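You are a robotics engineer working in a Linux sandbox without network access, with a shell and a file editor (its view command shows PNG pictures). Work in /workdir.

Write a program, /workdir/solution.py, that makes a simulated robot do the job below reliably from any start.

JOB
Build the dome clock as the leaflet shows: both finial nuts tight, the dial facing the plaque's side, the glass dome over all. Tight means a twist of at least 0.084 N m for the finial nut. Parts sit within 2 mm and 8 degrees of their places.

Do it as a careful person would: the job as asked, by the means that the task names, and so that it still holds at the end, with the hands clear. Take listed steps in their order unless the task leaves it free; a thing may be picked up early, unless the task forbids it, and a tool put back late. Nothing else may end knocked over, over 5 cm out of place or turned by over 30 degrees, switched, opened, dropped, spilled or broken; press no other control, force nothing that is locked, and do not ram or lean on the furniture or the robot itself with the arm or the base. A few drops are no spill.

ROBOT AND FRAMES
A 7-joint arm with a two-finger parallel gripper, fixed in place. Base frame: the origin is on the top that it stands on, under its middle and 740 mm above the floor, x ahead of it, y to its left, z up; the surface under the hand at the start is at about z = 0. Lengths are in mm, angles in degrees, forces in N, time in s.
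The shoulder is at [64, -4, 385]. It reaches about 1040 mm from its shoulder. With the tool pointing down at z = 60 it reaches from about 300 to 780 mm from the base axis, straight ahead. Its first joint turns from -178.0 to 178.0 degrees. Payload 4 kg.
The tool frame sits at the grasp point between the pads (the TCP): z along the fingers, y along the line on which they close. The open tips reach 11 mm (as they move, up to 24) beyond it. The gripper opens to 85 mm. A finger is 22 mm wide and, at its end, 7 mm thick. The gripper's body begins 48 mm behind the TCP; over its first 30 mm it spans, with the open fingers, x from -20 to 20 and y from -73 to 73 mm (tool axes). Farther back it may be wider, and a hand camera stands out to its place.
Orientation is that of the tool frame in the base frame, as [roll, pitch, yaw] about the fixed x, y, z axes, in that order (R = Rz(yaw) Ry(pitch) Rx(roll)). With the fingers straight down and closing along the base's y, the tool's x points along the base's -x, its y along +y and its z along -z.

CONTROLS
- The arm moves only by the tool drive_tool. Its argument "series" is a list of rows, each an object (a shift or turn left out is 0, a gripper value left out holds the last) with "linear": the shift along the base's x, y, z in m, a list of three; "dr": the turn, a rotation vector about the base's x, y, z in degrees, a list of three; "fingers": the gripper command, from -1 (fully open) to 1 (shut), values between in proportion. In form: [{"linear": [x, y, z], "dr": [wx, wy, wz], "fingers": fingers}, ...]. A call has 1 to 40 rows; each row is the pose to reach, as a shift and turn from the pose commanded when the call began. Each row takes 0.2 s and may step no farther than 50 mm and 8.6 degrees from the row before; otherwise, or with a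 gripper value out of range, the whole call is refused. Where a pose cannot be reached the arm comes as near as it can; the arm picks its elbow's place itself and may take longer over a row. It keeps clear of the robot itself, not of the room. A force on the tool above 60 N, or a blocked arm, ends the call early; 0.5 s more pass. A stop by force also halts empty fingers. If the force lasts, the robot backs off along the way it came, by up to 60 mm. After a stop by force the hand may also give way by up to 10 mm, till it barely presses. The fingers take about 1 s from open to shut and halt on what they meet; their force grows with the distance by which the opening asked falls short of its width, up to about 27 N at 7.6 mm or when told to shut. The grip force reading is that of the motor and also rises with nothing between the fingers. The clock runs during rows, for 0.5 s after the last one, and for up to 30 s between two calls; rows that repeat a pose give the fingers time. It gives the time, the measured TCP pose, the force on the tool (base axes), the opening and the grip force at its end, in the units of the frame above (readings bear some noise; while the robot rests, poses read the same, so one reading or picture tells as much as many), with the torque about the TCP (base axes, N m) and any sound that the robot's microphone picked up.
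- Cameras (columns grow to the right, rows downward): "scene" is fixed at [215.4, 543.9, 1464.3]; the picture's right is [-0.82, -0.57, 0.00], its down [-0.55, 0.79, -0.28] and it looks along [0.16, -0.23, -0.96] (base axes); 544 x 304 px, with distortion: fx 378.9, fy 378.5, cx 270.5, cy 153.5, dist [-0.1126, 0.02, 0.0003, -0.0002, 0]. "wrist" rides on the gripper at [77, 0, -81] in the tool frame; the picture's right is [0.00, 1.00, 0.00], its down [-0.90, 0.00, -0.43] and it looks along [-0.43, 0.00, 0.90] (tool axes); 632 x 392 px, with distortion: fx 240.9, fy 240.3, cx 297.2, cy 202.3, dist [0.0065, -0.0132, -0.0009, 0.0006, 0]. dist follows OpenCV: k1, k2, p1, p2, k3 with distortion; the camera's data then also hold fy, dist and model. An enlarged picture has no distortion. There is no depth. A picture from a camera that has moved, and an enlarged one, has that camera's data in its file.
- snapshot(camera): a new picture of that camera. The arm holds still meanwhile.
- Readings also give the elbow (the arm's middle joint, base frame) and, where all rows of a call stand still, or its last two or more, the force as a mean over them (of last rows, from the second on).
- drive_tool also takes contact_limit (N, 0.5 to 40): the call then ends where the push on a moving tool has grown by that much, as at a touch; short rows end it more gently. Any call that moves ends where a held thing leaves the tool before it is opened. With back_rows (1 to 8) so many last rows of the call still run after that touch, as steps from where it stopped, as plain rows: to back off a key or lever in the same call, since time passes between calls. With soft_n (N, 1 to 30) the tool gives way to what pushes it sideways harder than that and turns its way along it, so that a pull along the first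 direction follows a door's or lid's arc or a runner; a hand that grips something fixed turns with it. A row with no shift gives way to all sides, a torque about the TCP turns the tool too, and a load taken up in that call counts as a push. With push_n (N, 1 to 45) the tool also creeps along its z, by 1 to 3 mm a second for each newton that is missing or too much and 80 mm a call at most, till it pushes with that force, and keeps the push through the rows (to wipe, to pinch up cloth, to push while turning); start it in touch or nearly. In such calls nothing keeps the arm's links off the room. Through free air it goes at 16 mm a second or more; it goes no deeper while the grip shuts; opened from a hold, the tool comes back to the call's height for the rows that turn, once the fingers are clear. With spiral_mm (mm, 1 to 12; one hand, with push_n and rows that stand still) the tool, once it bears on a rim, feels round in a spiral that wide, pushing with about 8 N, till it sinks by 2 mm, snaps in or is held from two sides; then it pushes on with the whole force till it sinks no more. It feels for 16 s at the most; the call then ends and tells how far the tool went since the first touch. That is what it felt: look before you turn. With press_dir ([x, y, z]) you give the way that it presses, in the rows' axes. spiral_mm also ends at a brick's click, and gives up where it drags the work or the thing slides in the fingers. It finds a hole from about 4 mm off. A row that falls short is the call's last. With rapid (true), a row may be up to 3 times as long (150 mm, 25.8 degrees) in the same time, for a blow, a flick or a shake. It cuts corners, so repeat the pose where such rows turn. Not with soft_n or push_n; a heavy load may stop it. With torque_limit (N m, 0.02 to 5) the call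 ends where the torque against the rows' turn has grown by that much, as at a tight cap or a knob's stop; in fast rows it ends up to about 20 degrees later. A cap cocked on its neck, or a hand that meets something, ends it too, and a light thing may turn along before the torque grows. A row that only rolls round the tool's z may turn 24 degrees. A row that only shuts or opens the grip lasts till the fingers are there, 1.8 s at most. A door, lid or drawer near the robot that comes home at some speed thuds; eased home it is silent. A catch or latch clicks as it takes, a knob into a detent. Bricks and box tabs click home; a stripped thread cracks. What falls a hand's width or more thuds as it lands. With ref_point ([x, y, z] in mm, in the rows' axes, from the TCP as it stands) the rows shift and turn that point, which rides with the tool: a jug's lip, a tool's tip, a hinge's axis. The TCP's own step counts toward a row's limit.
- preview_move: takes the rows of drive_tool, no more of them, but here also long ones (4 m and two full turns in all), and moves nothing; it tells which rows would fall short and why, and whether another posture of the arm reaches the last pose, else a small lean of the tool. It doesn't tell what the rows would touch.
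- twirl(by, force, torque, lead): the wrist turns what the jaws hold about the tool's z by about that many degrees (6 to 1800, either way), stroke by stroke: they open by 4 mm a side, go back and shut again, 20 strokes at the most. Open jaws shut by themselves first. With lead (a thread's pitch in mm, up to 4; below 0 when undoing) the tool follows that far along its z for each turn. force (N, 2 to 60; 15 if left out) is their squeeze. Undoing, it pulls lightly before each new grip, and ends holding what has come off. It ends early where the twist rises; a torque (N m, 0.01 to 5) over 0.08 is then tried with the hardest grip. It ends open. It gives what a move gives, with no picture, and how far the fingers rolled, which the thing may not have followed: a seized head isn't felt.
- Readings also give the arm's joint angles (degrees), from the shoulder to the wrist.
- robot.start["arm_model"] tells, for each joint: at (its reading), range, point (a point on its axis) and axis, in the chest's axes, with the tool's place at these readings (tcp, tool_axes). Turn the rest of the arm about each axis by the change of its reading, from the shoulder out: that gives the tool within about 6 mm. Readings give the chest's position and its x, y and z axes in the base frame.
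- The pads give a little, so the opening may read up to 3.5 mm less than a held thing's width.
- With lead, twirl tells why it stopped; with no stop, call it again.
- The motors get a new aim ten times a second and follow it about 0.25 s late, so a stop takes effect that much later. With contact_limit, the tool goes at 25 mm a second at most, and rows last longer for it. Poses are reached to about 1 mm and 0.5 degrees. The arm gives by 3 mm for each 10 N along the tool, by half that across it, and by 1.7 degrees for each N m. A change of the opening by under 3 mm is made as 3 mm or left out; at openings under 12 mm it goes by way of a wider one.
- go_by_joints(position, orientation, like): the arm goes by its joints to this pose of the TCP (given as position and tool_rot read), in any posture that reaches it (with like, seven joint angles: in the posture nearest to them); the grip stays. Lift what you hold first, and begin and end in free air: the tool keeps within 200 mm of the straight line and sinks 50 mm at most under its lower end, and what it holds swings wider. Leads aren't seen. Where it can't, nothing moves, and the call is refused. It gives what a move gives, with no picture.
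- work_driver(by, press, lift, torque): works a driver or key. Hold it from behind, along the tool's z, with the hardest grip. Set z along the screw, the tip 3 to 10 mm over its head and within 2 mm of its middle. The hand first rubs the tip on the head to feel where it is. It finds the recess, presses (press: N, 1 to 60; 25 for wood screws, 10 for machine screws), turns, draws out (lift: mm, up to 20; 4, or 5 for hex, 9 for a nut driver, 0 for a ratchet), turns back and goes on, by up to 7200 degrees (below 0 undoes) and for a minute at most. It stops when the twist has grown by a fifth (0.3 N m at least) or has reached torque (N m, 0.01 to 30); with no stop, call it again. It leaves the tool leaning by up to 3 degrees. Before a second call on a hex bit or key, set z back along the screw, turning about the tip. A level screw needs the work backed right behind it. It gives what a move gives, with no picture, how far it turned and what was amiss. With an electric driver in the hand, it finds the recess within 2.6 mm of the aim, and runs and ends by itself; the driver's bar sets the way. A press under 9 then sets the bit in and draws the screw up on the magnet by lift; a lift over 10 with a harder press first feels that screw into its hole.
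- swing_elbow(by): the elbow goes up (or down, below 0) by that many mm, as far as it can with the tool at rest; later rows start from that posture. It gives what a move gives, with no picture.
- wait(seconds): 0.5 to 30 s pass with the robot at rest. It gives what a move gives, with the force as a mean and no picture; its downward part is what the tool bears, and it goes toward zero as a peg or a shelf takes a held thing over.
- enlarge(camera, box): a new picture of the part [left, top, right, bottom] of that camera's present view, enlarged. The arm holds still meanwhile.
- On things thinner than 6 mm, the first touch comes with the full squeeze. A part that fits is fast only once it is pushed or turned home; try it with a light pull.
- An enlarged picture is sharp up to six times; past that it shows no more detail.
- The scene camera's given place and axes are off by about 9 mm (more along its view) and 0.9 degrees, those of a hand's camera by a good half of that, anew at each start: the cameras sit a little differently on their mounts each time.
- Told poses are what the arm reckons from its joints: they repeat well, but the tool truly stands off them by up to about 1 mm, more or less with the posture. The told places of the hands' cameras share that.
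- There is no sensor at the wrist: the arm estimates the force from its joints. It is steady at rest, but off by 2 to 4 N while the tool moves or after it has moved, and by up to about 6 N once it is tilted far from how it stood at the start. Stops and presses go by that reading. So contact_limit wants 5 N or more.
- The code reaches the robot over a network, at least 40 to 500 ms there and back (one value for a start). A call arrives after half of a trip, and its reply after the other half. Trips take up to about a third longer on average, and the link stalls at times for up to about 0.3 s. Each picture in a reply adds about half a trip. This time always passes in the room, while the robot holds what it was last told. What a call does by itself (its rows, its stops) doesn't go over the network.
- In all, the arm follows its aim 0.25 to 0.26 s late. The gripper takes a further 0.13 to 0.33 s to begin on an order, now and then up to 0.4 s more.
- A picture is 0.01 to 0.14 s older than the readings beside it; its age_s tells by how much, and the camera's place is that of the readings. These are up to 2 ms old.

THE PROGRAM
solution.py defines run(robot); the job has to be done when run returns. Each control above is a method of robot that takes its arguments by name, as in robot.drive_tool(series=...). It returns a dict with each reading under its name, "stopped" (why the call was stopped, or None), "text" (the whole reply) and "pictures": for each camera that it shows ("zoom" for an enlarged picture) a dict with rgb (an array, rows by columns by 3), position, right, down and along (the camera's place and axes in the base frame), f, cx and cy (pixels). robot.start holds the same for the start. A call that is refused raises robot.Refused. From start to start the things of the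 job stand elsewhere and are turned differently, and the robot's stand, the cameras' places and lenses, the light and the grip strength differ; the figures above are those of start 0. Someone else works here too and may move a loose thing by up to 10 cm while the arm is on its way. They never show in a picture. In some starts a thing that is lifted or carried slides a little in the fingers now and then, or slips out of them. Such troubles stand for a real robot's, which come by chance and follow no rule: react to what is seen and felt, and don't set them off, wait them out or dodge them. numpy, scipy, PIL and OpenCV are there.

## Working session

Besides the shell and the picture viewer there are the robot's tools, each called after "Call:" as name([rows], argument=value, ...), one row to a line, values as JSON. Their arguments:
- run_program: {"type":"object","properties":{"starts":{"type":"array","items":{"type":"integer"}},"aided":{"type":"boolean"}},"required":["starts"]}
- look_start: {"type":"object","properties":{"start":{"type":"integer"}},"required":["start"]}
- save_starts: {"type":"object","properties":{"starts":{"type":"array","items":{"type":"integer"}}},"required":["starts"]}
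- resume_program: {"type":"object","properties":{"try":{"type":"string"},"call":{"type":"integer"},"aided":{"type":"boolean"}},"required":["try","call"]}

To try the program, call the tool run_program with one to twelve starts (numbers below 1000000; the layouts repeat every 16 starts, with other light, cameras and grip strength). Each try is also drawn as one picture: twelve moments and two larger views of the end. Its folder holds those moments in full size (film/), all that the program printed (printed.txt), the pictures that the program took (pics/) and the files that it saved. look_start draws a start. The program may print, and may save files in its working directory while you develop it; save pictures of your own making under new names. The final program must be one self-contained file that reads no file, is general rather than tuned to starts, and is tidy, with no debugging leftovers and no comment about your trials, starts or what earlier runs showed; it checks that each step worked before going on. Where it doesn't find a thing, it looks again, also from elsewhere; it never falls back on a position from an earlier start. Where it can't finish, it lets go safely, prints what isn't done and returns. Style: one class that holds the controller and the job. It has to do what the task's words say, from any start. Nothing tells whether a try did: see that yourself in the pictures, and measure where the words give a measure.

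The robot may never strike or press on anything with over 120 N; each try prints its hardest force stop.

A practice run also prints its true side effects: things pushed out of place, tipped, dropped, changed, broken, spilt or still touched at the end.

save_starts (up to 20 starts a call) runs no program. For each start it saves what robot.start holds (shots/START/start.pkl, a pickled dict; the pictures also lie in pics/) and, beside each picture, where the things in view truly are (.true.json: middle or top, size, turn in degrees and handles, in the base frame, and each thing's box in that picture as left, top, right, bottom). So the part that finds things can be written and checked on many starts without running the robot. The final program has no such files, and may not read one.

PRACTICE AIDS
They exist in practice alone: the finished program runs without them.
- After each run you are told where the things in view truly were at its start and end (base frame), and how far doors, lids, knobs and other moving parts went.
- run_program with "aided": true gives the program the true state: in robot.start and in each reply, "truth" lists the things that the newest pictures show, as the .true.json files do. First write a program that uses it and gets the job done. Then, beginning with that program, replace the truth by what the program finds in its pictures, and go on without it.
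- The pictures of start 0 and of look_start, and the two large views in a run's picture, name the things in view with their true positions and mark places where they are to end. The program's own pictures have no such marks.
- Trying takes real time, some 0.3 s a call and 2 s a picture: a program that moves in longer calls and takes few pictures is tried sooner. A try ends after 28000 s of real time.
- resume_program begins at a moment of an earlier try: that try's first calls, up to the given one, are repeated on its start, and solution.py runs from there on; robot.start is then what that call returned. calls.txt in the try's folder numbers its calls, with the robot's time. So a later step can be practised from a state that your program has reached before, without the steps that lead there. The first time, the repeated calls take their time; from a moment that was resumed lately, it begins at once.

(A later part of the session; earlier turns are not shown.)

```bash
cd /workdir && cat dev/p7.py dev/p4b.py
```

```text
    # ------------------------------------------------------------------------------- building

    def sight_base(self):
        """Measures where the base stands, and tells whether it was seen there."""
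        base = self.the(BASE)
        return self.refit(base, [self.close_up(carry(base.pose, 40 * Z), 75)], 2.5, (2, 2, 0.7, 0.15, 0.15, 2))

    def insist(self, seen):
        """Gives up a try, and looks for the clock anew, unless it was seen where it was expected."""
        if not seen:
            self.find_clock()
            raise Trouble("the clock is not where it was")

    def over_seat(self, seat, height):
        """The tool's pose that puts the held part at a height over its seat."""
        kind = self.held.kind
        return shift(Z * height) @ kind.nearest(self.goal(kind, seat), self.tool @ self.grip.hold) @ inverse(self.grip.hold)

    def engage(self, seat, above, below):
        """Lines the held part up by sight just above some height over its seat, and lowers it gently to another."""
        host = self.the(self.held.kind.host)
        slack = (0.5, 0.5, 0.4, 0.1, 0.1, 10 if host.kind is CARRIER else 0.5)
        for force, nudge in [(6, 0 * X), (10, 0 * X)] + [(10, s * 0.8 * axis) for axis in (X, Y) for s in SIDES]:
            for height in (above + 4, above + 1.8):
                view = self.sight_held()
                seen = self.sight_base()
                self.insist(self.refit(host, [view], 1.0, slack, SEEN if seen else SURE) or seen)
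                self.check(self.glide(self.over_seat(seat, height), 2))
            goal = shift(self.tool[:3, :3] @ nudge * [1, 1, 0]) @ self.over_seat(seat, below)
            if not self.glide(goal, 0.7, contact_limit=force) and self.tool[2, 3] < goal[2, 3] + 1.3:
                return
            self.check(self.glide(self.over_seat(seat, above + 7), 3))
        raise Trouble(f"the {self.held.kind.name} does not go on")

    def insert(self, seat):
        """Puts the held part on its seat. A nut stays in the fingers, on the end of its rod."""
        kind = self.held.kind
        way = self.placing(kind, self.grip, seat, self.obstacles())
        if way.cost == np.inf:
            raise Trouble(f"the {kind.name} cannot be put in place as it is held")
        above = shift(Z * (kind.entry + 9 - way.drop)) @ way.tool
        sunk = -lowest(BASE.shape, OVER) - lowest(kind.shape, above @ self.grip.hold)
        if sunk > 0 and self.reach(shift(Z * (sunk + 15)) @ above):
            self.insist(self.sight_base())
        self.travel(above)
        engaged = max(kind.entry - 4, way.drop)
        self.engage(seat, kind.entry, engaged)
        if kind is DOME:
            self.check(self.lower(self.over_seat(seat, DOME_ENTRY + 9), 4))
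            self.engage(seat, DOME_ENTRY, DOME_ENTRY - 4)
        if kind is not NUT:
            drop = min(way.drop, 2) if kind is CREST else way.drop
            if engaged > drop + 0.9:
                self.lower(self.over_seat(seat, drop), 3 if kind.entry > 20 else 1)
            self.let_go(way.gap)

    def sits(self, thing, seat, play=0.0):
        """Whether a part is known to be on a seat, or within some play straight above it."""
        goal = thing.kind.nearest(self.goal(thing.kind, seat), thing.pose)
        off = carry(thing.pose, thing.kind.shape.middle) - carry(goal, thing.kind.shape.middle)
        return np.linalg.norm(off - Z * np.clip(off[2], 0, play)) < 1.8 and np.linalg.norm(twist(goal, thing.pose)) < 6

    def inspect(self, thing, seat, views, enough):
        """Looks for a part at its seat, in some views and then from several sides. Tells whether it was seen."""
        kind = thing.kind
        goal = kind.nearest(self.goal(kind, seat), thing.pose)
        thing.pose = goal
        if views and self.refit(thing, views, 1.5, (0.5, 0.5, 3, 2, 2, 5), SURE) and self.sits(thing, seat):
            return True
        middle, size = carry(goal, kind.shape.middle), kind.shape.radius + 10
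        thing.pose = shift(Z * min(kind.entry, 14)) @ goal
        views = views + self.look(middle, size, 3, 55, 140 + size, but=[thing], seen=views)
        for least, height in product((SURE + 0.1, enough), (0, 4, 8)):
            thing.pose = shift(Z * height) @ goal
            if self.refit(thing, views, 3, (3, 3, 8, 10, 10, 10), least):
                return True
        return False

    def confirm(self, thing, seat):
        """Makes sure that a part is on its seat, and notes where it is."""
        kind = thing.kind
        self.sight_base()
        goal = kind.nearest(self.goal(kind, seat), thing.pose)
        if not self.inspect(thing, seat, [self.close_up(carry(goal, kind.shape.middle), kind.shape.radius + 10)], SEEN):
            self.lose(thing)
        elif self.sits(thing, seat):
            thing.seat = inverse(self.goal(kind, np.eye(4))) @ kind.nearest(self.goal(kind, seat), thing.pose)
            return
        raise Trouble(f"the {kind.name} is not on its seat")

    def stranded(self, kind, seat):
        """The part that a mishap has left on a seat, or on the end of the rod above it, if there is one."""
        goal = self.goal(kind, seat)
        near = [np.linalg.norm((place - goal[:3, 3])[:2]) < 40 for place in self.lost]
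        if kind in self.missing() and (any(near) or not self.lost):
            self.things.append(Thing(kind, goal))
            try:
                self.withdraw()
                self.open_to(85)
                seen = self.inspect(self.things[-1], seat, [], SURE)
            finally:
                thing = self.things.pop()
            self.things += [thing] * seen
        return next((thing for thing in self.things if thing.kind is kind and thing.seat is None
                     and self.sits(thing, seat, kind.entry if kind is NUT else 0)), None)

    def tighten(self, nut, seat):
        """Screws a nut down, stroke by stroke, until it has twice withstood the tightening torque."""
        if not self.held:
            self.grasp(nut, self.choose_grip(nut, lambda grip: 0 if coaxial(grip) else np.inf, lambda *_: 0))
        goal, hold = self.goal(NUT, seat), pointing(bearing(self.tool[:3, 0])) @ shift(-self.grip.hold[:3, 3] * [0, 1, 1])
        self.held = self.grip = None
        withstood = 0
        for torque in TORQUES:
            reply = self.robot.twirl(by=STROKE, force=20, torque=torque, lead=PITCH)
            stopped = self.read(reply) or ""
            if self.gap <= EMPTY or "nothing" in stopped:
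                self.lose(nut)
                raise Trouble("the finial nut is not on its rod")
            withstood += "torque asked" in stopped
            nut.pose = shift(Z * max(nut.pose[2, 3] - goal[2, 3] - PITCH * reply["fingers rolled"] / 360, 0)) @ goal
            self.check(self.glide(shift(nut.pose[:3, 3]) @ hold))
            if withstood == 2:
                return self.let_go(self.gap)
        raise Trouble("the finial nut does not get tight")

    def square_carrier(self):
        """Turns the carrier back to its place, since it turns freely as the balls go on."""
        base, carrier = self.the(BASE), self.the(CARRIER)
        for _ in range(4):
            views = self.look(carry(base.pose, 35 * Z), 70, 2, 20, 230, but=self.clock())
            self.insist(self.refit(base, views, 2.5, (2, 2, 0.7, 0.15, 0.15, 2))
                        and self.refit(carrier, views, 2.5, (0.5, 0.5, 0.5, 0.5, 0.5, 15)))
            if abs(wrap(bearing((inverse(base.pose) @ carrier.pose)[:3, 0]), 90)) < 1.5:
                return
            way = self.choose_grip(carrier, lambda grip: abs(grip.pitch), lambda *_: 0)
            self.grasp(carrier, way)
            axis, before = shift(carrier.pose[:3, 3]), carrier.pose
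            error = wrap(bearing((inverse(base.pose) @ carrier.pose)[:3, 0]), 90)
            self.glide(axis @ turn(Z, -error) @ inverse(axis) @ self.aim)
            after, carrier.pose = carrier.pose, before
            self.note(carrier, after)
            self.let_go(way.gap)

    def assemble(self, kind, seat):
        """Takes a step of the leaflet and checks it. After a mishap the part may be on its seat, or its rod, already."""
        thing = self.stranded(kind, seat)
        if self.lost:
            self.search()
        if not thing:
            if kind in (PLINTH, PLATFORM) and not any(thing.kind is kind for thing in self.clock()):
                self.square_carrier()
            thing = self.fetch(kind, seat)
            self.insert(seat)
        if kind is NUT:
            self.tighten(thing, seat)
        self.confirm(thing, seat)

    def recover(self, bumped=False):
        """Gets the hand clear and empty after a mishap. A bump may mean that the dome is no longer where it was."""
        self.floor = 0.0
        self.withdraw()
        if self.held:
            self.set_down()
        if bumped and DOME not in self.missing() and self.the(DOME).seat is None:
            self.find_dome_again()

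    def retire(self):
        """Leaves the hand empty and well clear of everything."""
        self.recover()
        self.glide(shift(Z * 60) @ self.aim)

    def attempt(self, step, *arguments):
        """Tries a step several times, and tells whether it has worked."""
        mishap = None
        for _ in range(12):
            try:
                if mishap:
                    self.recover(isinstance(mishap, Bump))
                step(*arguments)
                return True
            except (Trouble, self.robot.Refused) as trouble:
                print(f"A mishap: {trouble}.")
                mishap = trouble
        return False

    def build(self):
        """Takes the steps of the leaflet in turn, and tells which of them are left undone."""
        steps = list(STEPS)
        if self.attempt(self.take_stock):
            while steps and self.attempt(self.assemble, *steps[0]):
                steps.pop(0)
        self.attempt(self.retire)
        print("Not fitted: " + ", ".join(kind.name for kind, _ in steps) + "." if steps else "The clock is built.")


def find_hole(ball, views, others):
    """The likeliest direction of a ball's hole, and how plainly the views show its rims there."""
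    count = 4000
    tilt = np.arccos(np.linspace(-0.999, 0.9, count))
    axes = Rotation.from_euler("yz", np.column_stack([tilt, 2.39996 * np.arange(count)])).as_matrix().transpose(0, 2, 1)
    around = np.array([heading(degrees) for degrees in range(0, 360, 18)])
    rims = np.concatenate([radius * around - depth * Z for radius, depth in ((4, 7.5), (2.9, 7.5), (2.1, 6.7))]) @ axes
    along = np.tile(np.cross(Z, around), (3, 1)) @ axes
    scores = np.zeros(count)
    for view in views:
        middle = carry(fit(BALL.shape, ball, [view], others, (1, 0.5, 0.25), (1, 1, 1, 0.1, 0.1, 0.1))[0], 7.5 * Z)
        eye = unit(view.pose[:3, 3] - middle)
        pixels, depth, normal = (values.reshape(count, 60, -1) for values in
                                 edge_geometry(view, shift(middle), rims.reshape(-1, 3), along.reshape(-1, 3)))
        scale = view.f / depth.mean()
        smooth = channels(view, 0.35 * scale)
        detail = (channels(view, 0.1 * scale) - smooth) / (smooth[..., :1] + 25)
        step = np.linalg.norm(np.subtract(*(sample(detail, pixels + s * 0.16 * scale * normal) for s in SIDES)), axis=-1)
        facing = (-axes[:, 2] @ eye > 0.15)[:, None] | ((rims @ eye > 0) & (np.arange(60) < 20))
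        length = np.linalg.norm(np.cross(along, eye), axis=-1) * facing * (np.linalg.norm(np.cross(rims, eye), axis=-1) < 8)
        scores += np.sum(length * (step ** 2 / (step ** 2 + 0.05 ** 2) - 0.3), axis=1)
    return -axes[scores.argmax(), 2], scores.max()


# -------------------------------------------------------------------------------------- gripping

LEANS = np.arange(-40, 70, 2)


@lru_cache(None)
def grips(kind):
    """The ways to hold a kind of thing: its pose in the hand, its width there, and how poor a grip that is."""
    ways = []
    for (point, across, width, depths), pitch, offset in product(kind.holds, range(-170, 171, 5), (0, 3.5, -3.5, 7, -7)):
        for depth, skew in product(depths, (0, 18, -18) if kind is NUT else (0,)):
            hold = (shift(offset, 0, fingertip(width) - depth) @ turn(Y, 180 + pitch) @ turn(X, skew)
                    @ turn(Z, 90 - across) @ shift(-point))
            x, y, z = carry(hold, kind.shape.cloud).T
            askew = 0.17 * abs(skew)
            if not np.any((abs(x) < 12) & (abs(y) > (width + askew) / 2 + 1.5) & (z < fingertip(width) + 1)):
                cost = (0.2 * offset ** 2 + 12 * (depths[0] / depth - 1) + 0.1 * abs(pitch) + 3 * abs(skew)
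                        + 20 * (width != kind.holds[0][2]))
                ways.append(Record(hold=hold, point=point, width=width + askew, pitch=pitch, cost=cost))
    return ways


def rough_grips(thing):
    """Further ways to hold a thing just as it lies, with level jaws that meet it on opposite sides."""
    cloud, ways = carry(thing.pose, thing.kind.shape.cloud), []
    middle = cloud.mean(axis=0)
    for towards, lean, offset, height in product(range(0, 360, 10), range(-20, 61, 20), range(-28, 29, 7), (0, 4, 9, 18, 30)):
        height += cloud[:, 2].min() + 1.4 + 11 * np.sin(np.radians(abs(lean))) - middle[2]
        tips = pointing(towards, lean, middle + offset * heading(towards) + height * Z)
        points = carry(inverse(tips), cloud)
        points = points[(np.abs(points[:, 0]) < 11.5) & (points[:, 2] < 0.5)]
        firm = points[(np.abs(points[:, 0]) < 9.5) & (points[:, 2] < -1.8)]
        if len(firm):
            low, high = points[:, 1].min(), points[:, 1].max()
            sides = [firm[np.abs(firm[:, 1] - side) < 0.6] for side in (low, high)]
            width = round(high - low)
            if 3 < width < 70 and all(map(len, sides)):
                askew = cdist(sides[0][:, ::2], sides[1][:, ::2]).min() / width
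                point = carry(tips, (sides[0].mean(axis=0) + sides[1].mean(axis=0)) / 2)
                tool = tips @ shift(0, (low + high) / 2, -fingertip(width))
                cost = 80 * askew + 1.5 * np.linalg.norm((point - middle)[:2]) + 60 / -firm[:, 2].min() + 0.1 * abs(lean)
                ways += [Record(hold=inverse(tool) @ thing.pose, point=carry(inverse(thing.pose), point), width=width,
                                pitch=lean, cost=cost)] * int(askew < 0.65)
    return ways


def coaxial(grip):
    """Whether a grip holds a thing so that the wrist turns it about its own axis."""
    return abs(grip.hold[0, 3]) < 1.5 and angle(grip.hold[:3, 2], -Z) < 4


def lowest(shape, T):
    return (shape.corners @ T[2, :3]).min() + T[2, 3]


@lru_cache(None)
def undersides(width):
    """For each lean of the tool, which way is up in the hand, and how far the hand reaches down as it lets go."""
    tools = [pointing(0, lean) for lean in LEANS]
    return np.array([T[2, :3] for T in tools]), np.array([lowest(hand(round(width)), T) for T in tools])


def releases(kind, grip):
    """For each lean of the tool, how badly a held thing would stand if set down so, and the TCP's height for that."""
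    ups, hand_bottom = undersides(grip.width)
    bottom = (carry(grip.hold, kind.shape.corners) @ ups.T).min(axis=0)
    tilt = np.degrees(np.arccos(np.clip(ups @ grip.hold[:3, 2], -1, 1)))
    drop = np.maximum(bottom - hand_bottom + 1.3, 0.5)
    cost = np.where(tilt < kind.settles, 30 * tilt / max(kind.settles, 1), 100 + np.maximum(np.abs(tilt - 80) / 2, 4 * (tilt - 100)))
    if kind is CREST:
        cost = 100 + 3 * np.abs(tilt - 90) + np.degrees(np.arccos(np.abs(ups @ grip.hold[:3, 1]).clip(0, 1)))
    return cost + 4 * drop ** 2 + 0.1 * np.abs(LEANS), drop - bottom
```

```bash
cd /workdir && cat dev/p1.py dev/p2.py
```

```text
"""Builds the dome clock of the leaflet with a 7-joint arm, a parallel gripper and a hand camera.

Every part has a small solid model. The models are fitted to the edges in enlarged pictures, on the
table, in the fingers and on the clock, and the same models keep the hand clear of its surroundings.
Lengths are in mm and angles in degrees; a pose is a 4 x 4 matrix in the robot's base frame.
"""
from functools import lru_cache
from itertools import combinations, product
from types import SimpleNamespace

import cv2
import numpy as np
import scipy.fft
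from scipy import ndimage
from scipy.spatial import ConvexHull
from scipy.spatial.distance import cdist
from scipy.spatial.transform import Rotation

X, Y, Z = np.eye(3)


class Record(SimpleNamespace):
    """A bundle of named values that is equal only to itself."""

    __eq__, __hash__ = object.__eq__, object.__hash__


class Trouble(Exception):
    """A step did not go as planned."""


class NoWay(Trouble):
    """The arm has no clear way to a pose."""


class Bump(Trouble):
    """A move was stopped on its way."""


# ---------------------------------------------------------------------------------------- poses

def unit(v):
    return np.asarray(v, float) / max(np.linalg.norm(v), 1e-12)


def shift(*v):
    """The pose that only translates, by a vector or by three numbers."""
    T = np.eye(4)
    T[:3, 3] = np.ravel(v)
    return T


def turn(axis, degrees=None):
    """The pose that only rotates, about an axis or by a rotation vector in degrees."""
    T = np.eye(4)
    vector = np.radians(axis) if degrees is None else unit(axis) * np.radians(degrees)
    T[:3, :3] = cv2.Rodrigues(np.asarray(vector, float))[0]
    return T


def frame(x, z, origin=(0, 0, 0)):
    """The pose with this z axis and an x axis as near to the given one as can be."""
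    T = shift(origin)
    z = unit(z)
    y = unit(np.cross(z, x))
    T[:3, :3] = np.column_stack([np.cross(y, z), y, z])
    return T


def swing(a, b):
    """The smallest rotation that takes direction a to direction b."""
    axis = np.cross(a, b)
    return turn(axis if np.linalg.norm(axis) > 1e-9 else np.cross(a, [0.6, 0.7, 0.4]), angle(a, b))


def inverse(T):
    U = np.eye(4)
    U[:3, :3] = T[:3, :3].T
    U[:3, 3] = -T[:3, :3].T @ T[:3, 3]
    return U


def placed(T, origin):
    """T with its origin put elsewhere."""
    return shift(np.asarray(origin, float) - T[:3, 3]) @ T


def carry(T, points):
    return np.asarray(points, float) @ T[:3, :3].T + T[:3, 3]


def twist(A, B):
    """The rotation vector, in degrees, that turns pose A into pose B."""
    return Rotation.from_matrix(B[:3, :3] @ A[:3, :3].T).as_rotvec(degrees=True)


def angle(a, b):
    return np.degrees(np.arccos(np.clip(unit(a) @ unit(b), -1, 1)))


def bearing(v):
    return np.degrees(np.arctan2(v[1], v[0]))


def heading(degrees):
    return turn(Z, degrees)[:3, 0]


def wrap(degrees, period=360):
    return (degrees + period / 2) % period - period / 2


def pointing(towards, lean=0, origin=(0, 0, 0)):
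    """The tool pointing down with its camera towards a bearing; a positive lean raises the camera."""
    return frame(heading(towards), -Z, origin) @ turn(Y, lean)


# --------------------------------------------------------------------------------- solid models

def lathe(*profile, at=np.eye(4), sides=36):
    """The corners of a convex solid of revolution with the profile (radius, height), ..."""
    a = np.arange(sides) * 2 * np.pi / sides
    grown = 1 + (np.pi / sides) ** 2 / 3
    return carry(at, [(r * grown * np.cos(t), r * grown * np.sin(t), z) for r, z in profile for t in a])


def prism(outline, low, high, at=np.eye(4)):
    return carry(at, [(x, y, z) for x, y in outline for z in (low, high)])


def block(x0, x1, y0, y1, z0, z1, at=np.eye(4)):
    return prism([(x0, y0), (x1, y0), (x1, y1), (x0, y1)], z0, z1, at)


def bore(at, radius, bevel=0.0, owner=0):
    """The rims of a hole that opens along the z axis of a pose, as (start, end, normal, owner) edges."""
    a = np.arange(25) * 2 * np.pi / 24
    out = np.column_stack([np.cos(a), np.sin(a), 0 * a])
    rims = [(out * (radius + bevel), np.tile(Z, (25, 1)))]
    if bevel:
        rims.append((out * radius - Z * bevel, (Z - out) / np.sqrt(2)))
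    return [(carry(at, p[:-1]), carry(at, p[1:]), n[:-1] @ at[:3, :3].T, owner) for p, n in rims]


def window(at, x, y):
    """The rim of a rectangular opening, given by half its sides, as edges like those of a bore."""
    corners = carry(at, [(x, y, 0), (-x, y, 0), (-x, -y, 0), (x, -y, 0)])
    return [(corners, np.roll(corners, 1, axis=0), np.tile(at[:3, 2], (4, 1)), 0)]


def model(solids, bores=(), glass=(), grain=2.5):
    """A model made of convex solids: their faces, their edges and points spread over their surface."""
    hulls, edges, cloud = [], [], []
    for index, corners in enumerate([*solids, *glass]):
        hull = ConvexHull(corners)
        normals = hull.equations[:, :3]
        face, side = np.nonzero(hull.neighbors > np.arange(len(normals))[:, None])
        other = hull.neighbors[face, side]
        bend = np.sum(normals[face] * normals[other], axis=1)
        ends = [corners[hull.simplices[face, (side + k) % 3]] for k in (1, 2)]
        real = bend < 0.99999
        edges.append((ends[0][real], ends[1][real], normals[face][real], normals[other][real],
                      bend[real] < 0.95, np.full(real.sum(), index)))
        low, high = corners.min(axis=0), corners.max(axis=0)
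        hulls.append(Record(corners=corners[hull.vertices], planes=np.unique(hull.equations.round(5), axis=0),
                            low=low, high=high, middle=(low + high) / 2, radius=np.linalg.norm(high - low) / 2,
                            opaque=index < len(solids)))
        triangles = corners[hull.simplices]
        steps = np.ceil(np.linalg.norm(triangles - np.roll(triangles, 1, axis=1), axis=2).max(axis=1) / grain)
        for n in np.unique(steps).astype(int):
            i, j = np.triu_indices(n + 1)
            cloud.append((np.column_stack([i, j - i, n - j]) / n @ triangles[steps == n]).reshape(-1, 3))
    for a, b, normal, owner in (rim for hole in bores for rim in hole):
        edges.append((a, b, normal, normal, np.ones(len(a), bool), np.full(len(a), owner)))
    a, b, left, right, sharp, owner = (np.concatenate(column) for column in zip(*edges))
    corners = np.concatenate([hull.corners for hull in hulls])
    cloud = np.concatenate([corners, *cloud])
    cloud = cloud[np.unique(np.floor(cloud / grain) @ [1, 1e3, 1e6], return_index=True)[1]]
    middle = (corners.min(axis=0) + corners.max(axis=0)) / 2
    return Record(hulls=hulls, a=a, b=b, left=left, right=right, sharp=sharp, owner=owner, cloud=cloud,
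                  corners=corners, middle=middle, radius=np.linalg.norm(corners - middle, axis=1).max())


def hidden(points, eye, shape, T=np.eye(4), margin=0.0, owner=None, glass=False):
    """Which of the points a model at pose T hides from the eye."""
    back = inverse(T)
    points, eye = carry(back, points), carry(back, eye)
    rays = eye - points
    covered = np.zeros(len(points), bool)
    length = np.sum(rays * rays, axis=1)

    def passing(body):
        along = np.clip(np.sum((body.middle - points) * rays, axis=1) / length, 0, 1)
        return np.linalg.norm(points + rays * along[:, None] - body.middle, axis=1) < body.radius + 2 * max(margin, 0)

    for index, hull in enumerate(shape.hulls if passing(shape).any() else ()):
        near = passing(hull) & ~covered & (owner != index)
        if (hull.opaque or glass) and near.any():
            slope = rays[near] @ hull.planes[:, :3].T
            slope[np.abs(slope) < 1e-9] = 1e-9
            cut = (margin - points[near] @ hull.planes[:, :3].T - hull.planes[:, 3]) / slope
            enter = np.where(slope < 0, cut, 0).max(axis=1).clip(0, None)
            covered[near] = enter < np.where(slope > 0, cut, 1).min(axis=1).clip(None, 1)
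    return covered


def touches(shape, T, cloud, margin, below):
    """Whether a model, at pose T or straight above it, comes within a margin of points not well below all of it."""
    corners = carry(T, shape.corners)
    low, high = corners.min(axis=0), corners.max(axis=0)
    near = cloud[cloud[:, 2] > low[2] - below]
    for axis in (0, 1):
        near = near[(near[:, axis] > low[axis] - 2 * margin) & (near[:, axis] < high[axis] + 2 * margin)]
    return len(near) > 0 and hidden(near, T[:3, 3] - 1e6 * Z, shape, T, margin, glass=True).any()


# ---------------------------------------------------------------------------------------- things

ROD, PIN_CIRCLE, PLATE_TOP, BOARD_TOP = 39.05, 22.0, 19.5, 9.0
OVER, FACING = turn(X, 180), turn(X, 90)
SIDES = (1, -1)


class Kind:
    """A kind of thing. Its origin lies on its axis, where it sits on the part below it.

    period: the turn about its axis that leaves it unchanged; 0 if it is round.
    holds: where the pads take it, as (point, bearing of the closing axis, width, depths of the fingertips).
    rests: the attitudes in which to look for it, as (tilt, turn about its own axis).
    paint: for those of its solids that don't have its colour, how far they differ: 0 if uncertain, -1 if plainly.
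    host, entry: the kind of part that guides it to its seat, and from how far above the seat.
    drops: from how high above its seat it may be let go.
    settles: the tilt from which it still comes to stand upright when it is let go.
    """

    def __init__(self, name, shape, period=0, holds=(), rests=((0, 0),), colour="brass", paint=(),
                 host=None, entry=0.0, drops=(0.7, 3), settles=5.0):
        self.name, self.shape, self.period, self.holds, self.rests = name, shape, period, holds, rests
        self.colour, self.paint = colour, dict(paint)
        self.host, self.entry, self.drops, self.settles = host, entry, drops, settles

    def nearest(self, goal, T):
        """Of the poses that its symmetry makes equal to a goal, the one nearest to pose T."""
        spin = bearing((inverse(goal) @ swing(T[:3, 2], goal[:3, 2]) @ T)[:3, 0])
        return goal @ turn(Z, spin - wrap(spin, self.period) if self.period else spin)

    def variants(self, T):
        """Poses that its symmetry makes equal to pose T, among them those with a level y axis."""
        if not self.period:
            T = frame(Z if abs(T[2, 2]) < 0.999 else X, T[:3, 2], T[:3, 3])
        return [T @ turn(Z, spin) for spin in range(0, 360, self.period or 15)]


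def tilts(*angles, spins=(0,)):
    return [(0, 0)] + [(tilt, spin) for tilt in angles for spin in spins]


def pin(radius, low, high, x=0.0, y=0.0, bevel=0.9):
    return lathe((radius, low), (radius, high - bevel), (radius - bevel, high), at=shift(x, y, 0), sides=20)


BASE = Kind("base", model(
    [lathe((64, 0), (64, 7), (58.1, 13.4), sides=72), lathe((49.3, 13.4), (49.3, 17.3), (47.75, PLATE_TOP), sides=72),
     pin(4, PLATE_TOP, 23.4), block(-17.1, 17.1, -65.7, -60, 0.6, 9)]
    + [pin(2.5, PLATE_TOP, 98.7, s * ROD, bevel=1.2) for s in SIDES]), 360)
CUP = Kind("guard cup", model(
    [lathe((10, 0), (10, 5)), lathe((12, 5), (12, 11.6), (11, 12.8))],
    [bore(shift(0, 0, 12.8), 2.75, 1.3, 1), bore(OVER, 4.3, 0.8)]),
    holds=[(8.3 * Z, 90, 23.5, (4.5, 3, 2))], rests=tilts(25, 45, 68, 90, 115, 150, 180),
    host=BASE, entry=3.9, drops=[0.7], settles=35)
CARRIER = Kind("pendulum carrier", model(
    [lathe((1.7, 0), (2.5, 0.9), (2.5, 38)), lathe((7, 8), (7, 11.3), (5.5, 12.9)), pin(1.6, 51.8, 58, bevel=0.4),
     lathe((4.5, 37.8), (6.25, 39.3), (6.25, 50), (4.5, 51.8))]
    + [carry(turn(Z, a), solid) for a in (45, 135, 225, 315) for solid in (
        block(0, PIN_CIRCLE, -2.05, 2.05, 8.1, 10.4), pin(1.8, 10.6, 19.3, PIN_CIRCLE),
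        lathe((4.95, 8), (4.95, 10.6), at=shift(PIN_CIRCLE, 0, 0), sides=24))]), 90,
    holds=[(44.5 * Z, spin, 12, (7, 4)) for spin in range(0, 90, 15)], rests=tilts(22, 45, 70, 90, 112, spins=(0, 45)),
    host=CUP, entry=8.0, settles=25)
BALL = Kind("pendulum ball", model(
    [lathe(*[(8.5 * np.sin(t), 7.5 - 8.5 * np.cos(t)) for t in np.linspace(0.49, 3.07, 18)])], [bore(OVER, 2.1, 0.8)]),
    holds=[(7.5 * Z, 90, 16, (4.5, 3, 2))], host=CARRIER, entry=8.7, drops=(2.5, 4), settles=10)
PLINTH = Kind("column plinth", model(
    [lathe((7.25, 0), (8.8, 1.7), (8.8, 8.3), (7.25, 10))], [bore(shift(0, 0, 10), 2.8, 0.9), bore(OVER, 2.8, 0.9)]),
    holds=[(5 * Z, 90, 16.5, (3.3, 2, 1))], rests=tilts(25, 46, 68, 90),
    host=BASE, entry=79.2, drops=(0.7, 3, 6, 9), settles=35)
COLUMN = Kind("fluted column", model(
    [lathe((5.87, 0), (5.87, 55.9)), lathe((6.25, 2.8), (6.25, 53.1))], [bore(shift(0, 0, 55.9), 2.8), bore(OVER, 2.8)]),
    holds=[(45 * Z, 90, 12, (10, 3.5, 2))], rests=tilts(15, 30, 45, 60, 75, 90), colour="ivory",
    host=BASE, entry=69.2, drops=(0.7, 3, 6, 9))
PLATFORM = Kind("platform", model(
    [prism([(s * (ROD + 8.05 * np.cos(t)), 8.05 * np.sin(t)) for s in SIDES for t in np.linspace(-1.31, 1.31, 11)]
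           + [(s * 19.2, k * 13.05) for s in SIDES for k in SIDES], 0, 4)] + [pin(2, 4, 11.8, s * 12) for s in SIDES],
    [bore(shift(s * ROD, 0, 2) @ T @ shift(0, 0, 2), 2.75) for s in SIDES for T in (np.eye(4), OVER)]), 180,
    holds=[(2 * Z, 90, 26, (5, 0.5))], rests=tilts(15, spins=(0, 90)) + [(90, 90), (150, 90)],
    host=BASE, entry=13.2, drops=(0.7, 3, 6, 9), settles=60)
NUT = Kind("finial nut", model(
    [lathe((6.4, 0), (7.15, 0.8), (7.15, 10.3), (6.4, 11.1)), lathe((3, 11.1), (3, 13.3)),
     lathe((3.4, 13.3), (5, 14.2), (4.5, 17.2), (0.3, 25.3))], [bore(OVER, 2.75, 0.9)]),
    holds=[(5.5 * Z, 90, 13.5, (3.8, 2.5, 1.5))], rests=tilts(65, 90, 115), host=PLATFORM, entry=9.2, settles=25)
MOVEMENT = Kind("movement", model(
    [block(-22, 22, -12, 12, 0, 50), lathe((26, 13.5), (26, 16.3), at=shift(0, 0, 28.2) @ FACING, sides=48)],
    [bore(shift(s * 10, 0, 50), 1.95) for s in SIDES] + [bore(shift(s * 12, 0, 0) @ OVER, 2.25) for s in SIDES]
    + [window(shift(s * 22, 0, 26) @ turn(Y, s * 90), 16, 10.4) for s in SIDES]
    + [bore(shift(0, -16.3, 28.2) @ FACING, 24.6, owner=1)]), 360,
    holds=[(46 * Z, side, 44, (13, 8, 4)) for side in (0, 180)]
    + [(30 * Z - 2.15 * Y, side, 28.3, (7, 1)) for side in (90, 270)],
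    rests=tilts(22, 68, 88, 110, spins=(0, 90, 180, 270)) + [(180, 0)], paint={1: -0.3},
    host=PLATFORM, entry=7.8, settles=15)
CREST = Kind("crest", model(
    [prism([(s * x, z) for s in SIDES for x, z in ((17, 0), (17, 4.8), (6.3, 12.5))], -2.05, 2.05, FACING),
     lathe((6.5, -1.98), (6.5, 1.98), at=shift(0, 0, 13) @ FACING)]
    + [lathe((5.05, -1.98), (5.05, 1.98), at=shift(s * 14, 0, 5) @ FACING) for s in SIDES]
    + [lathe((0.9, -6), (1.65, -5.2), (1.65, 0), at=shift(s * 10, 0, 0), sides=16) for s in SIDES],
    [bore(shift(x, 0, z) @ turn(X, s * 90) @ shift(0, 0, 2.1), r) for s in SIDES
     for x, z, r in ((0, 13, 3), (14, 5, 2), (-14, 5, 2))]), 180,
    holds=[(11 * Z, 90, 4, (5,)), (5 * Z, 0, 38, (3.5, 0.5))],
    rests=[(90, 90), (70, 90), (110, 90), (125, 0), (145, 0), (165, 0)],
    host=MOVEMENT, entry=6.0, drops=(0.7, 3, 3.9, 4.6), settles=0)
DOME = Kind("glass dome", model(
    [lathe((5.7, 154), (5.7, 163.5)), lathe((9.6, 163.5), (10.9, 164.8), (10.9, 174.4), (8, 177.8))],
    glass=[lathe((51, 2.7), *[(51 * np.cos(t), 107 + 49 * np.sin(t)) for t in np.linspace(0, 1.45, 9)], sides=48),
           lathe((53.4, 0), (53.4, 2.7), sides=48)], grain=5),
    holds=[(169.5 * Z, 90, 21.5, (7,))], host=BASE, entry=146.0)
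LEFT_BOARD = Kind("pendulum board", model(
    [block(-94.5, 94.5, -114.5, 114.5, 0, BOARD_TOP), pin(8, 9, 21, 47, -14.5), pin(3.7, 9, 12, 64.8, -84.5)]
    + [solid for x in (-69.3, -19.3) for solid in [pin(2.3, 9, 16, x, 26)] + [
        part for y in (-34.5, -84.5) for part in (pin(4.5, 9, 15, x, y), pin(1.7, 15, 22, x, y))]], grain=3.5), 360)
RIGHT_BOARD = Kind("movement board", model(
    [block(-74.5, 74.5, -114.5, 114.5, 0, BOARD_TOP)] + [pin(2.2, 9, 16, x, -89) for x in (-45.5, 4.5)]
    + [block(x - 3, x + 3, -38, -22, 9, 19) for x in (-27, 25)] + [pin(4, 9, 20, x, 29.7) for x in (33.3, 53.3)],
    grain=3.5), 360)
LEAFLET = Kind("leaflet", model(
    [prism([(0, 0), (0, 3.3), (151, 266), (193, 0)], -212, 212, frame(Y, X))], grain=7), 360)
STAND = Kind("stand", model(
    [lathe((111, 0), (111, 70)), block(-95, 122, -134, 217, 66, 101), lathe((36, 100), (36, 700), at=shift(-50, 165, 0)),
     lathe((46, 100), (46, 440), at=shift(60, 0, 0))], grain=6))
HOLDERS = [(LEFT_BOARD, COLUMN, shift(-45.7, 85.5, 9)), (LEFT_BOARD, COLUMN, shift(29.3, 85.5, 9)),
           (RIGHT_BOARD, PLATFORM, shift(-0.9, -29.8, 19)), (RIGHT_BOARD, CREST, shift(43.3, 29.7, 20.1))]
PEDESTAL = np.array([47, -14.5, 21 - BOARD_TOP])  # the widest post of the pendulum board, and its height
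BOARDS = (LEFT_BOARD, RIGHT_BOARD)
STEPS = ([(CUP, shift(0, 0, 19.5)), (CARRIER, shift(0, 0, 24.7))]
         + [(BALL, turn(Z, a) @ shift(PIN_CIRCLE, 0, 35.3)) for a in (45, 225, 135, 315)]
         + [(part, shift(s * ROD, 0, z)) for part, z in ((PLINTH, 19.5), (COLUMN, 29.5)) for s in SIDES]
         + [(PLATFORM, shift(0, 0, 85.5))] + [(NUT, shift(s * ROD, 0, 89.5)) for s in SIDES]
         + [(MOVEMENT, shift(0, 0, 89.5)), (CREST, shift(0, 0, 139.5)), (DOME, shift(0, 0, 13.7))])


# --------------------------------------------------------------------------------- hand and arm

SHOULDER = np.array([60.0, 0.0, 384.8])
UPPER_ARM, FOREARM, WRIST = 420.8, 314.3, 309.5
RANGES = np.array([160, 116, 90, 144, 150, 110, 163])
MAST = 86.0  # beyond this angle of the first joint the upper arm nears the mast on the robot's stand


def fingertip(gap):
    """How far the fingertips reach beyond the TCP at an opening."""
    return np.sqrt(57.5 ** 2 - (gap / 2 - 5.7) ** 2) - 33


@lru_cache(None)
def hand(gap, whole=True):
    """The gripper in the tool frame, whole or only as far as its own camera sees it."""
    y, z = gap / 2, fingertip(gap)
    side = frame(Y, X)
    links = [([(y, z), (y + 7.5, z), (y + 7.5, z - 37.5), (y, z - 37.5)], 11),
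             ([(y + 7, z - 7), (y + 13, z - 7), (y + 19, z - 35), (y + 7, z - 35)], 9),
             ([(y, z - 40), (y + 8, z - 36), (y + 17, z - 38), (y + 17, z - 50), (y + 1, z - 56)], 15),
             ([(y + 16, z - 41), (y + 31, z - 43), (y + 34, z - 52), (y / 5 + 63, z - 92), (30, -88)], 13),
             ([(y * 0.8 + 1, z * 0.75 - 51), (y * 0.8 + 14, z * 0.75 - 51), (24, -80), (5, -80)], 20)]
    solids = [prism([(s * a, b) for a, b in outline], -half, half, side) for outline, half in links for s in (1, -1)]
    solids.append(block(-20, 20, -40, 40, -80, -50))
    if whole:
        solids += [lathe((36, -74), (46, -105), (48, -355), sides=12), block(56, 108, -24, 24, -114, -70),
                   block(0, 77, -49, 49, -192, -130), block(-64, 0, -26, 26, -143, -103)]
    return model(solids, grain=50)


TIPS = model([prism([(s * x, z) for s in SIDES for x, z in ((10.9, -26.4), (10.9, 7.4), (8.4, 10.9))], k * a, k * b, FACING)
              for k in SIDES for a, b in ((42.6, 44.1), (44.1, 49.2))], grain=50)  # of the wide open fingers


def excess(q):
    """By how much joint angles go beyond each of the limits within which the arm moves with ease."""
    return np.r_[np.abs(q) - RANGES, q[0] - MAST, 15 - q[3]]


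def posture(T, near):
    """Joint angles, well within their ranges, that put the tool at a pose, and how awkward they are.

    There are none for a pose from which the wrist could not rise past the shoulder.
    """
    wrist = T[:3, 3] - WRIST * T[:3, 2] - SHOULDER
    span = np.linalg.norm(wrist)
    best = None, np.inf
    if span > 726 or np.linalg.norm(np.maximum(wrist, [-np.inf, -np.inf, 0])) < 262:
        return best
    elbow = np.degrees(np.arccos((span ** 2 - UPPER_ARM ** 2 - FOREARM ** 2) / (2 * UPPER_ARM * FOREARM)))
    for swivel in (0, 15, -15, 30, -30, 45, -45):
        bent = turn(Z, -swivel) @ turn(Y, elbow)
        v = UPPER_ARM * Z + FOREARM * bent[:3, 2]
        out = wrist[0] ** 2 + wrist[1] ** 2 - v[1] ** 2
        if out < 40 ** 2 or abs(swivel) > best[1]:
            continue
        first = bearing(wrist) - bearing([out ** 0.5, v[1]])
        second = bearing([wrist[2], out ** 0.5]) - bearing([v[2], v[0]])
        rest = (turn(Z, first) @ turn(Y, second) @ bent)[:3, :3].T @ T[:3, :3] * [-1, -1, 1]
        a, b = bearing(rest[:, 2]), angle(rest[:, 2], Z)
        c = bearing(((turn(Z, a) @ turn(Y, b))[:3, :3].T @ rest)[:, 0])
        for fifth, sixth, seventh in ((-a, b, -c), (180 - a, -b, 180 - c)):
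            q = wrap(np.array([first, second, swivel, elbow, fifth, sixth, seventh]))
            cost = abs(swivel) + 0.3 * abs(q[4]) + max(0, 12 - abs(q[5])) + 0.05 * np.abs(q - near).sum()
            if cost < best[1] and excess(q).max() < 0:
                best = q, cost
    return best[0], best[1] + 3 * max(0, elbow - 128)


def limbs(q):
    """The elbow's and the wrist's places and the tool's pose at some joint angles."""
    elbow = shift(SHOULDER) @ turn(Z, q[0]) @ turn(Y, q[1]) @ turn(Z, -q[2]) @ shift(Z * UPPER_ARM)
    wrist = elbow @ turn(Y, q[3]) @ turn(Z, -q[4]) @ shift(Z * FOREARM)
    return elbow[:3, 3], wrist[:3, 3], wrist @ turn(Y, q[5]) @ turn(Z, 180 - q[6]) @ shift(Z * WRIST)


def nudged(q, T):
    """Joint angles near to q that come close to a pose near to theirs."""
    for _ in range(3):
        here = limbs(q)[2]
        gaps = [np.r_[U[:3, 3] - here[:3, 3], 5 * twist(here, U)] for U in [T] + [limbs(q + e)[2] for e in np.eye(7)]]
        q = q + np.linalg.lstsq(np.vstack([np.transpose(gaps[1:]), 0.5 * np.eye(7)]), np.r_[gaps[0], np.zeros(7)])[0]
    return q


def legs(start, end):
    """The joint angles that part a move into legs which are short and hardly sag."""
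    for count in range(int(np.abs(end - start).max() / 70) + 1, 10):
        joints = np.linspace(start, end, 2 * count + 1)
        heights = np.array([limbs(q)[2][2, 3] for q in joints])
        if np.all(heights[1::2] > np.minimum(heights[:-1:2], heights[2::2]) - 30):
            break
    return joints[2::2]


def passes(elbow, wrist, cloud):
    """Whether the forearm stays clear of a cloud of points, leaving out those on the robot's own stand."""
    points = cloud[(cloud[:, 2] > min(elbow[2], wrist[2]) - 60) & (np.hypot(cloud[:, 0], cloud[:, 1]) > 220)] - wrist
    along = np.clip(points @ unit(elbow - wrist), 0, FOREARM)
    return not np.any(np.linalg.norm(points - along[:, None] * unit(elbow - wrist), axis=1) < 60)
```

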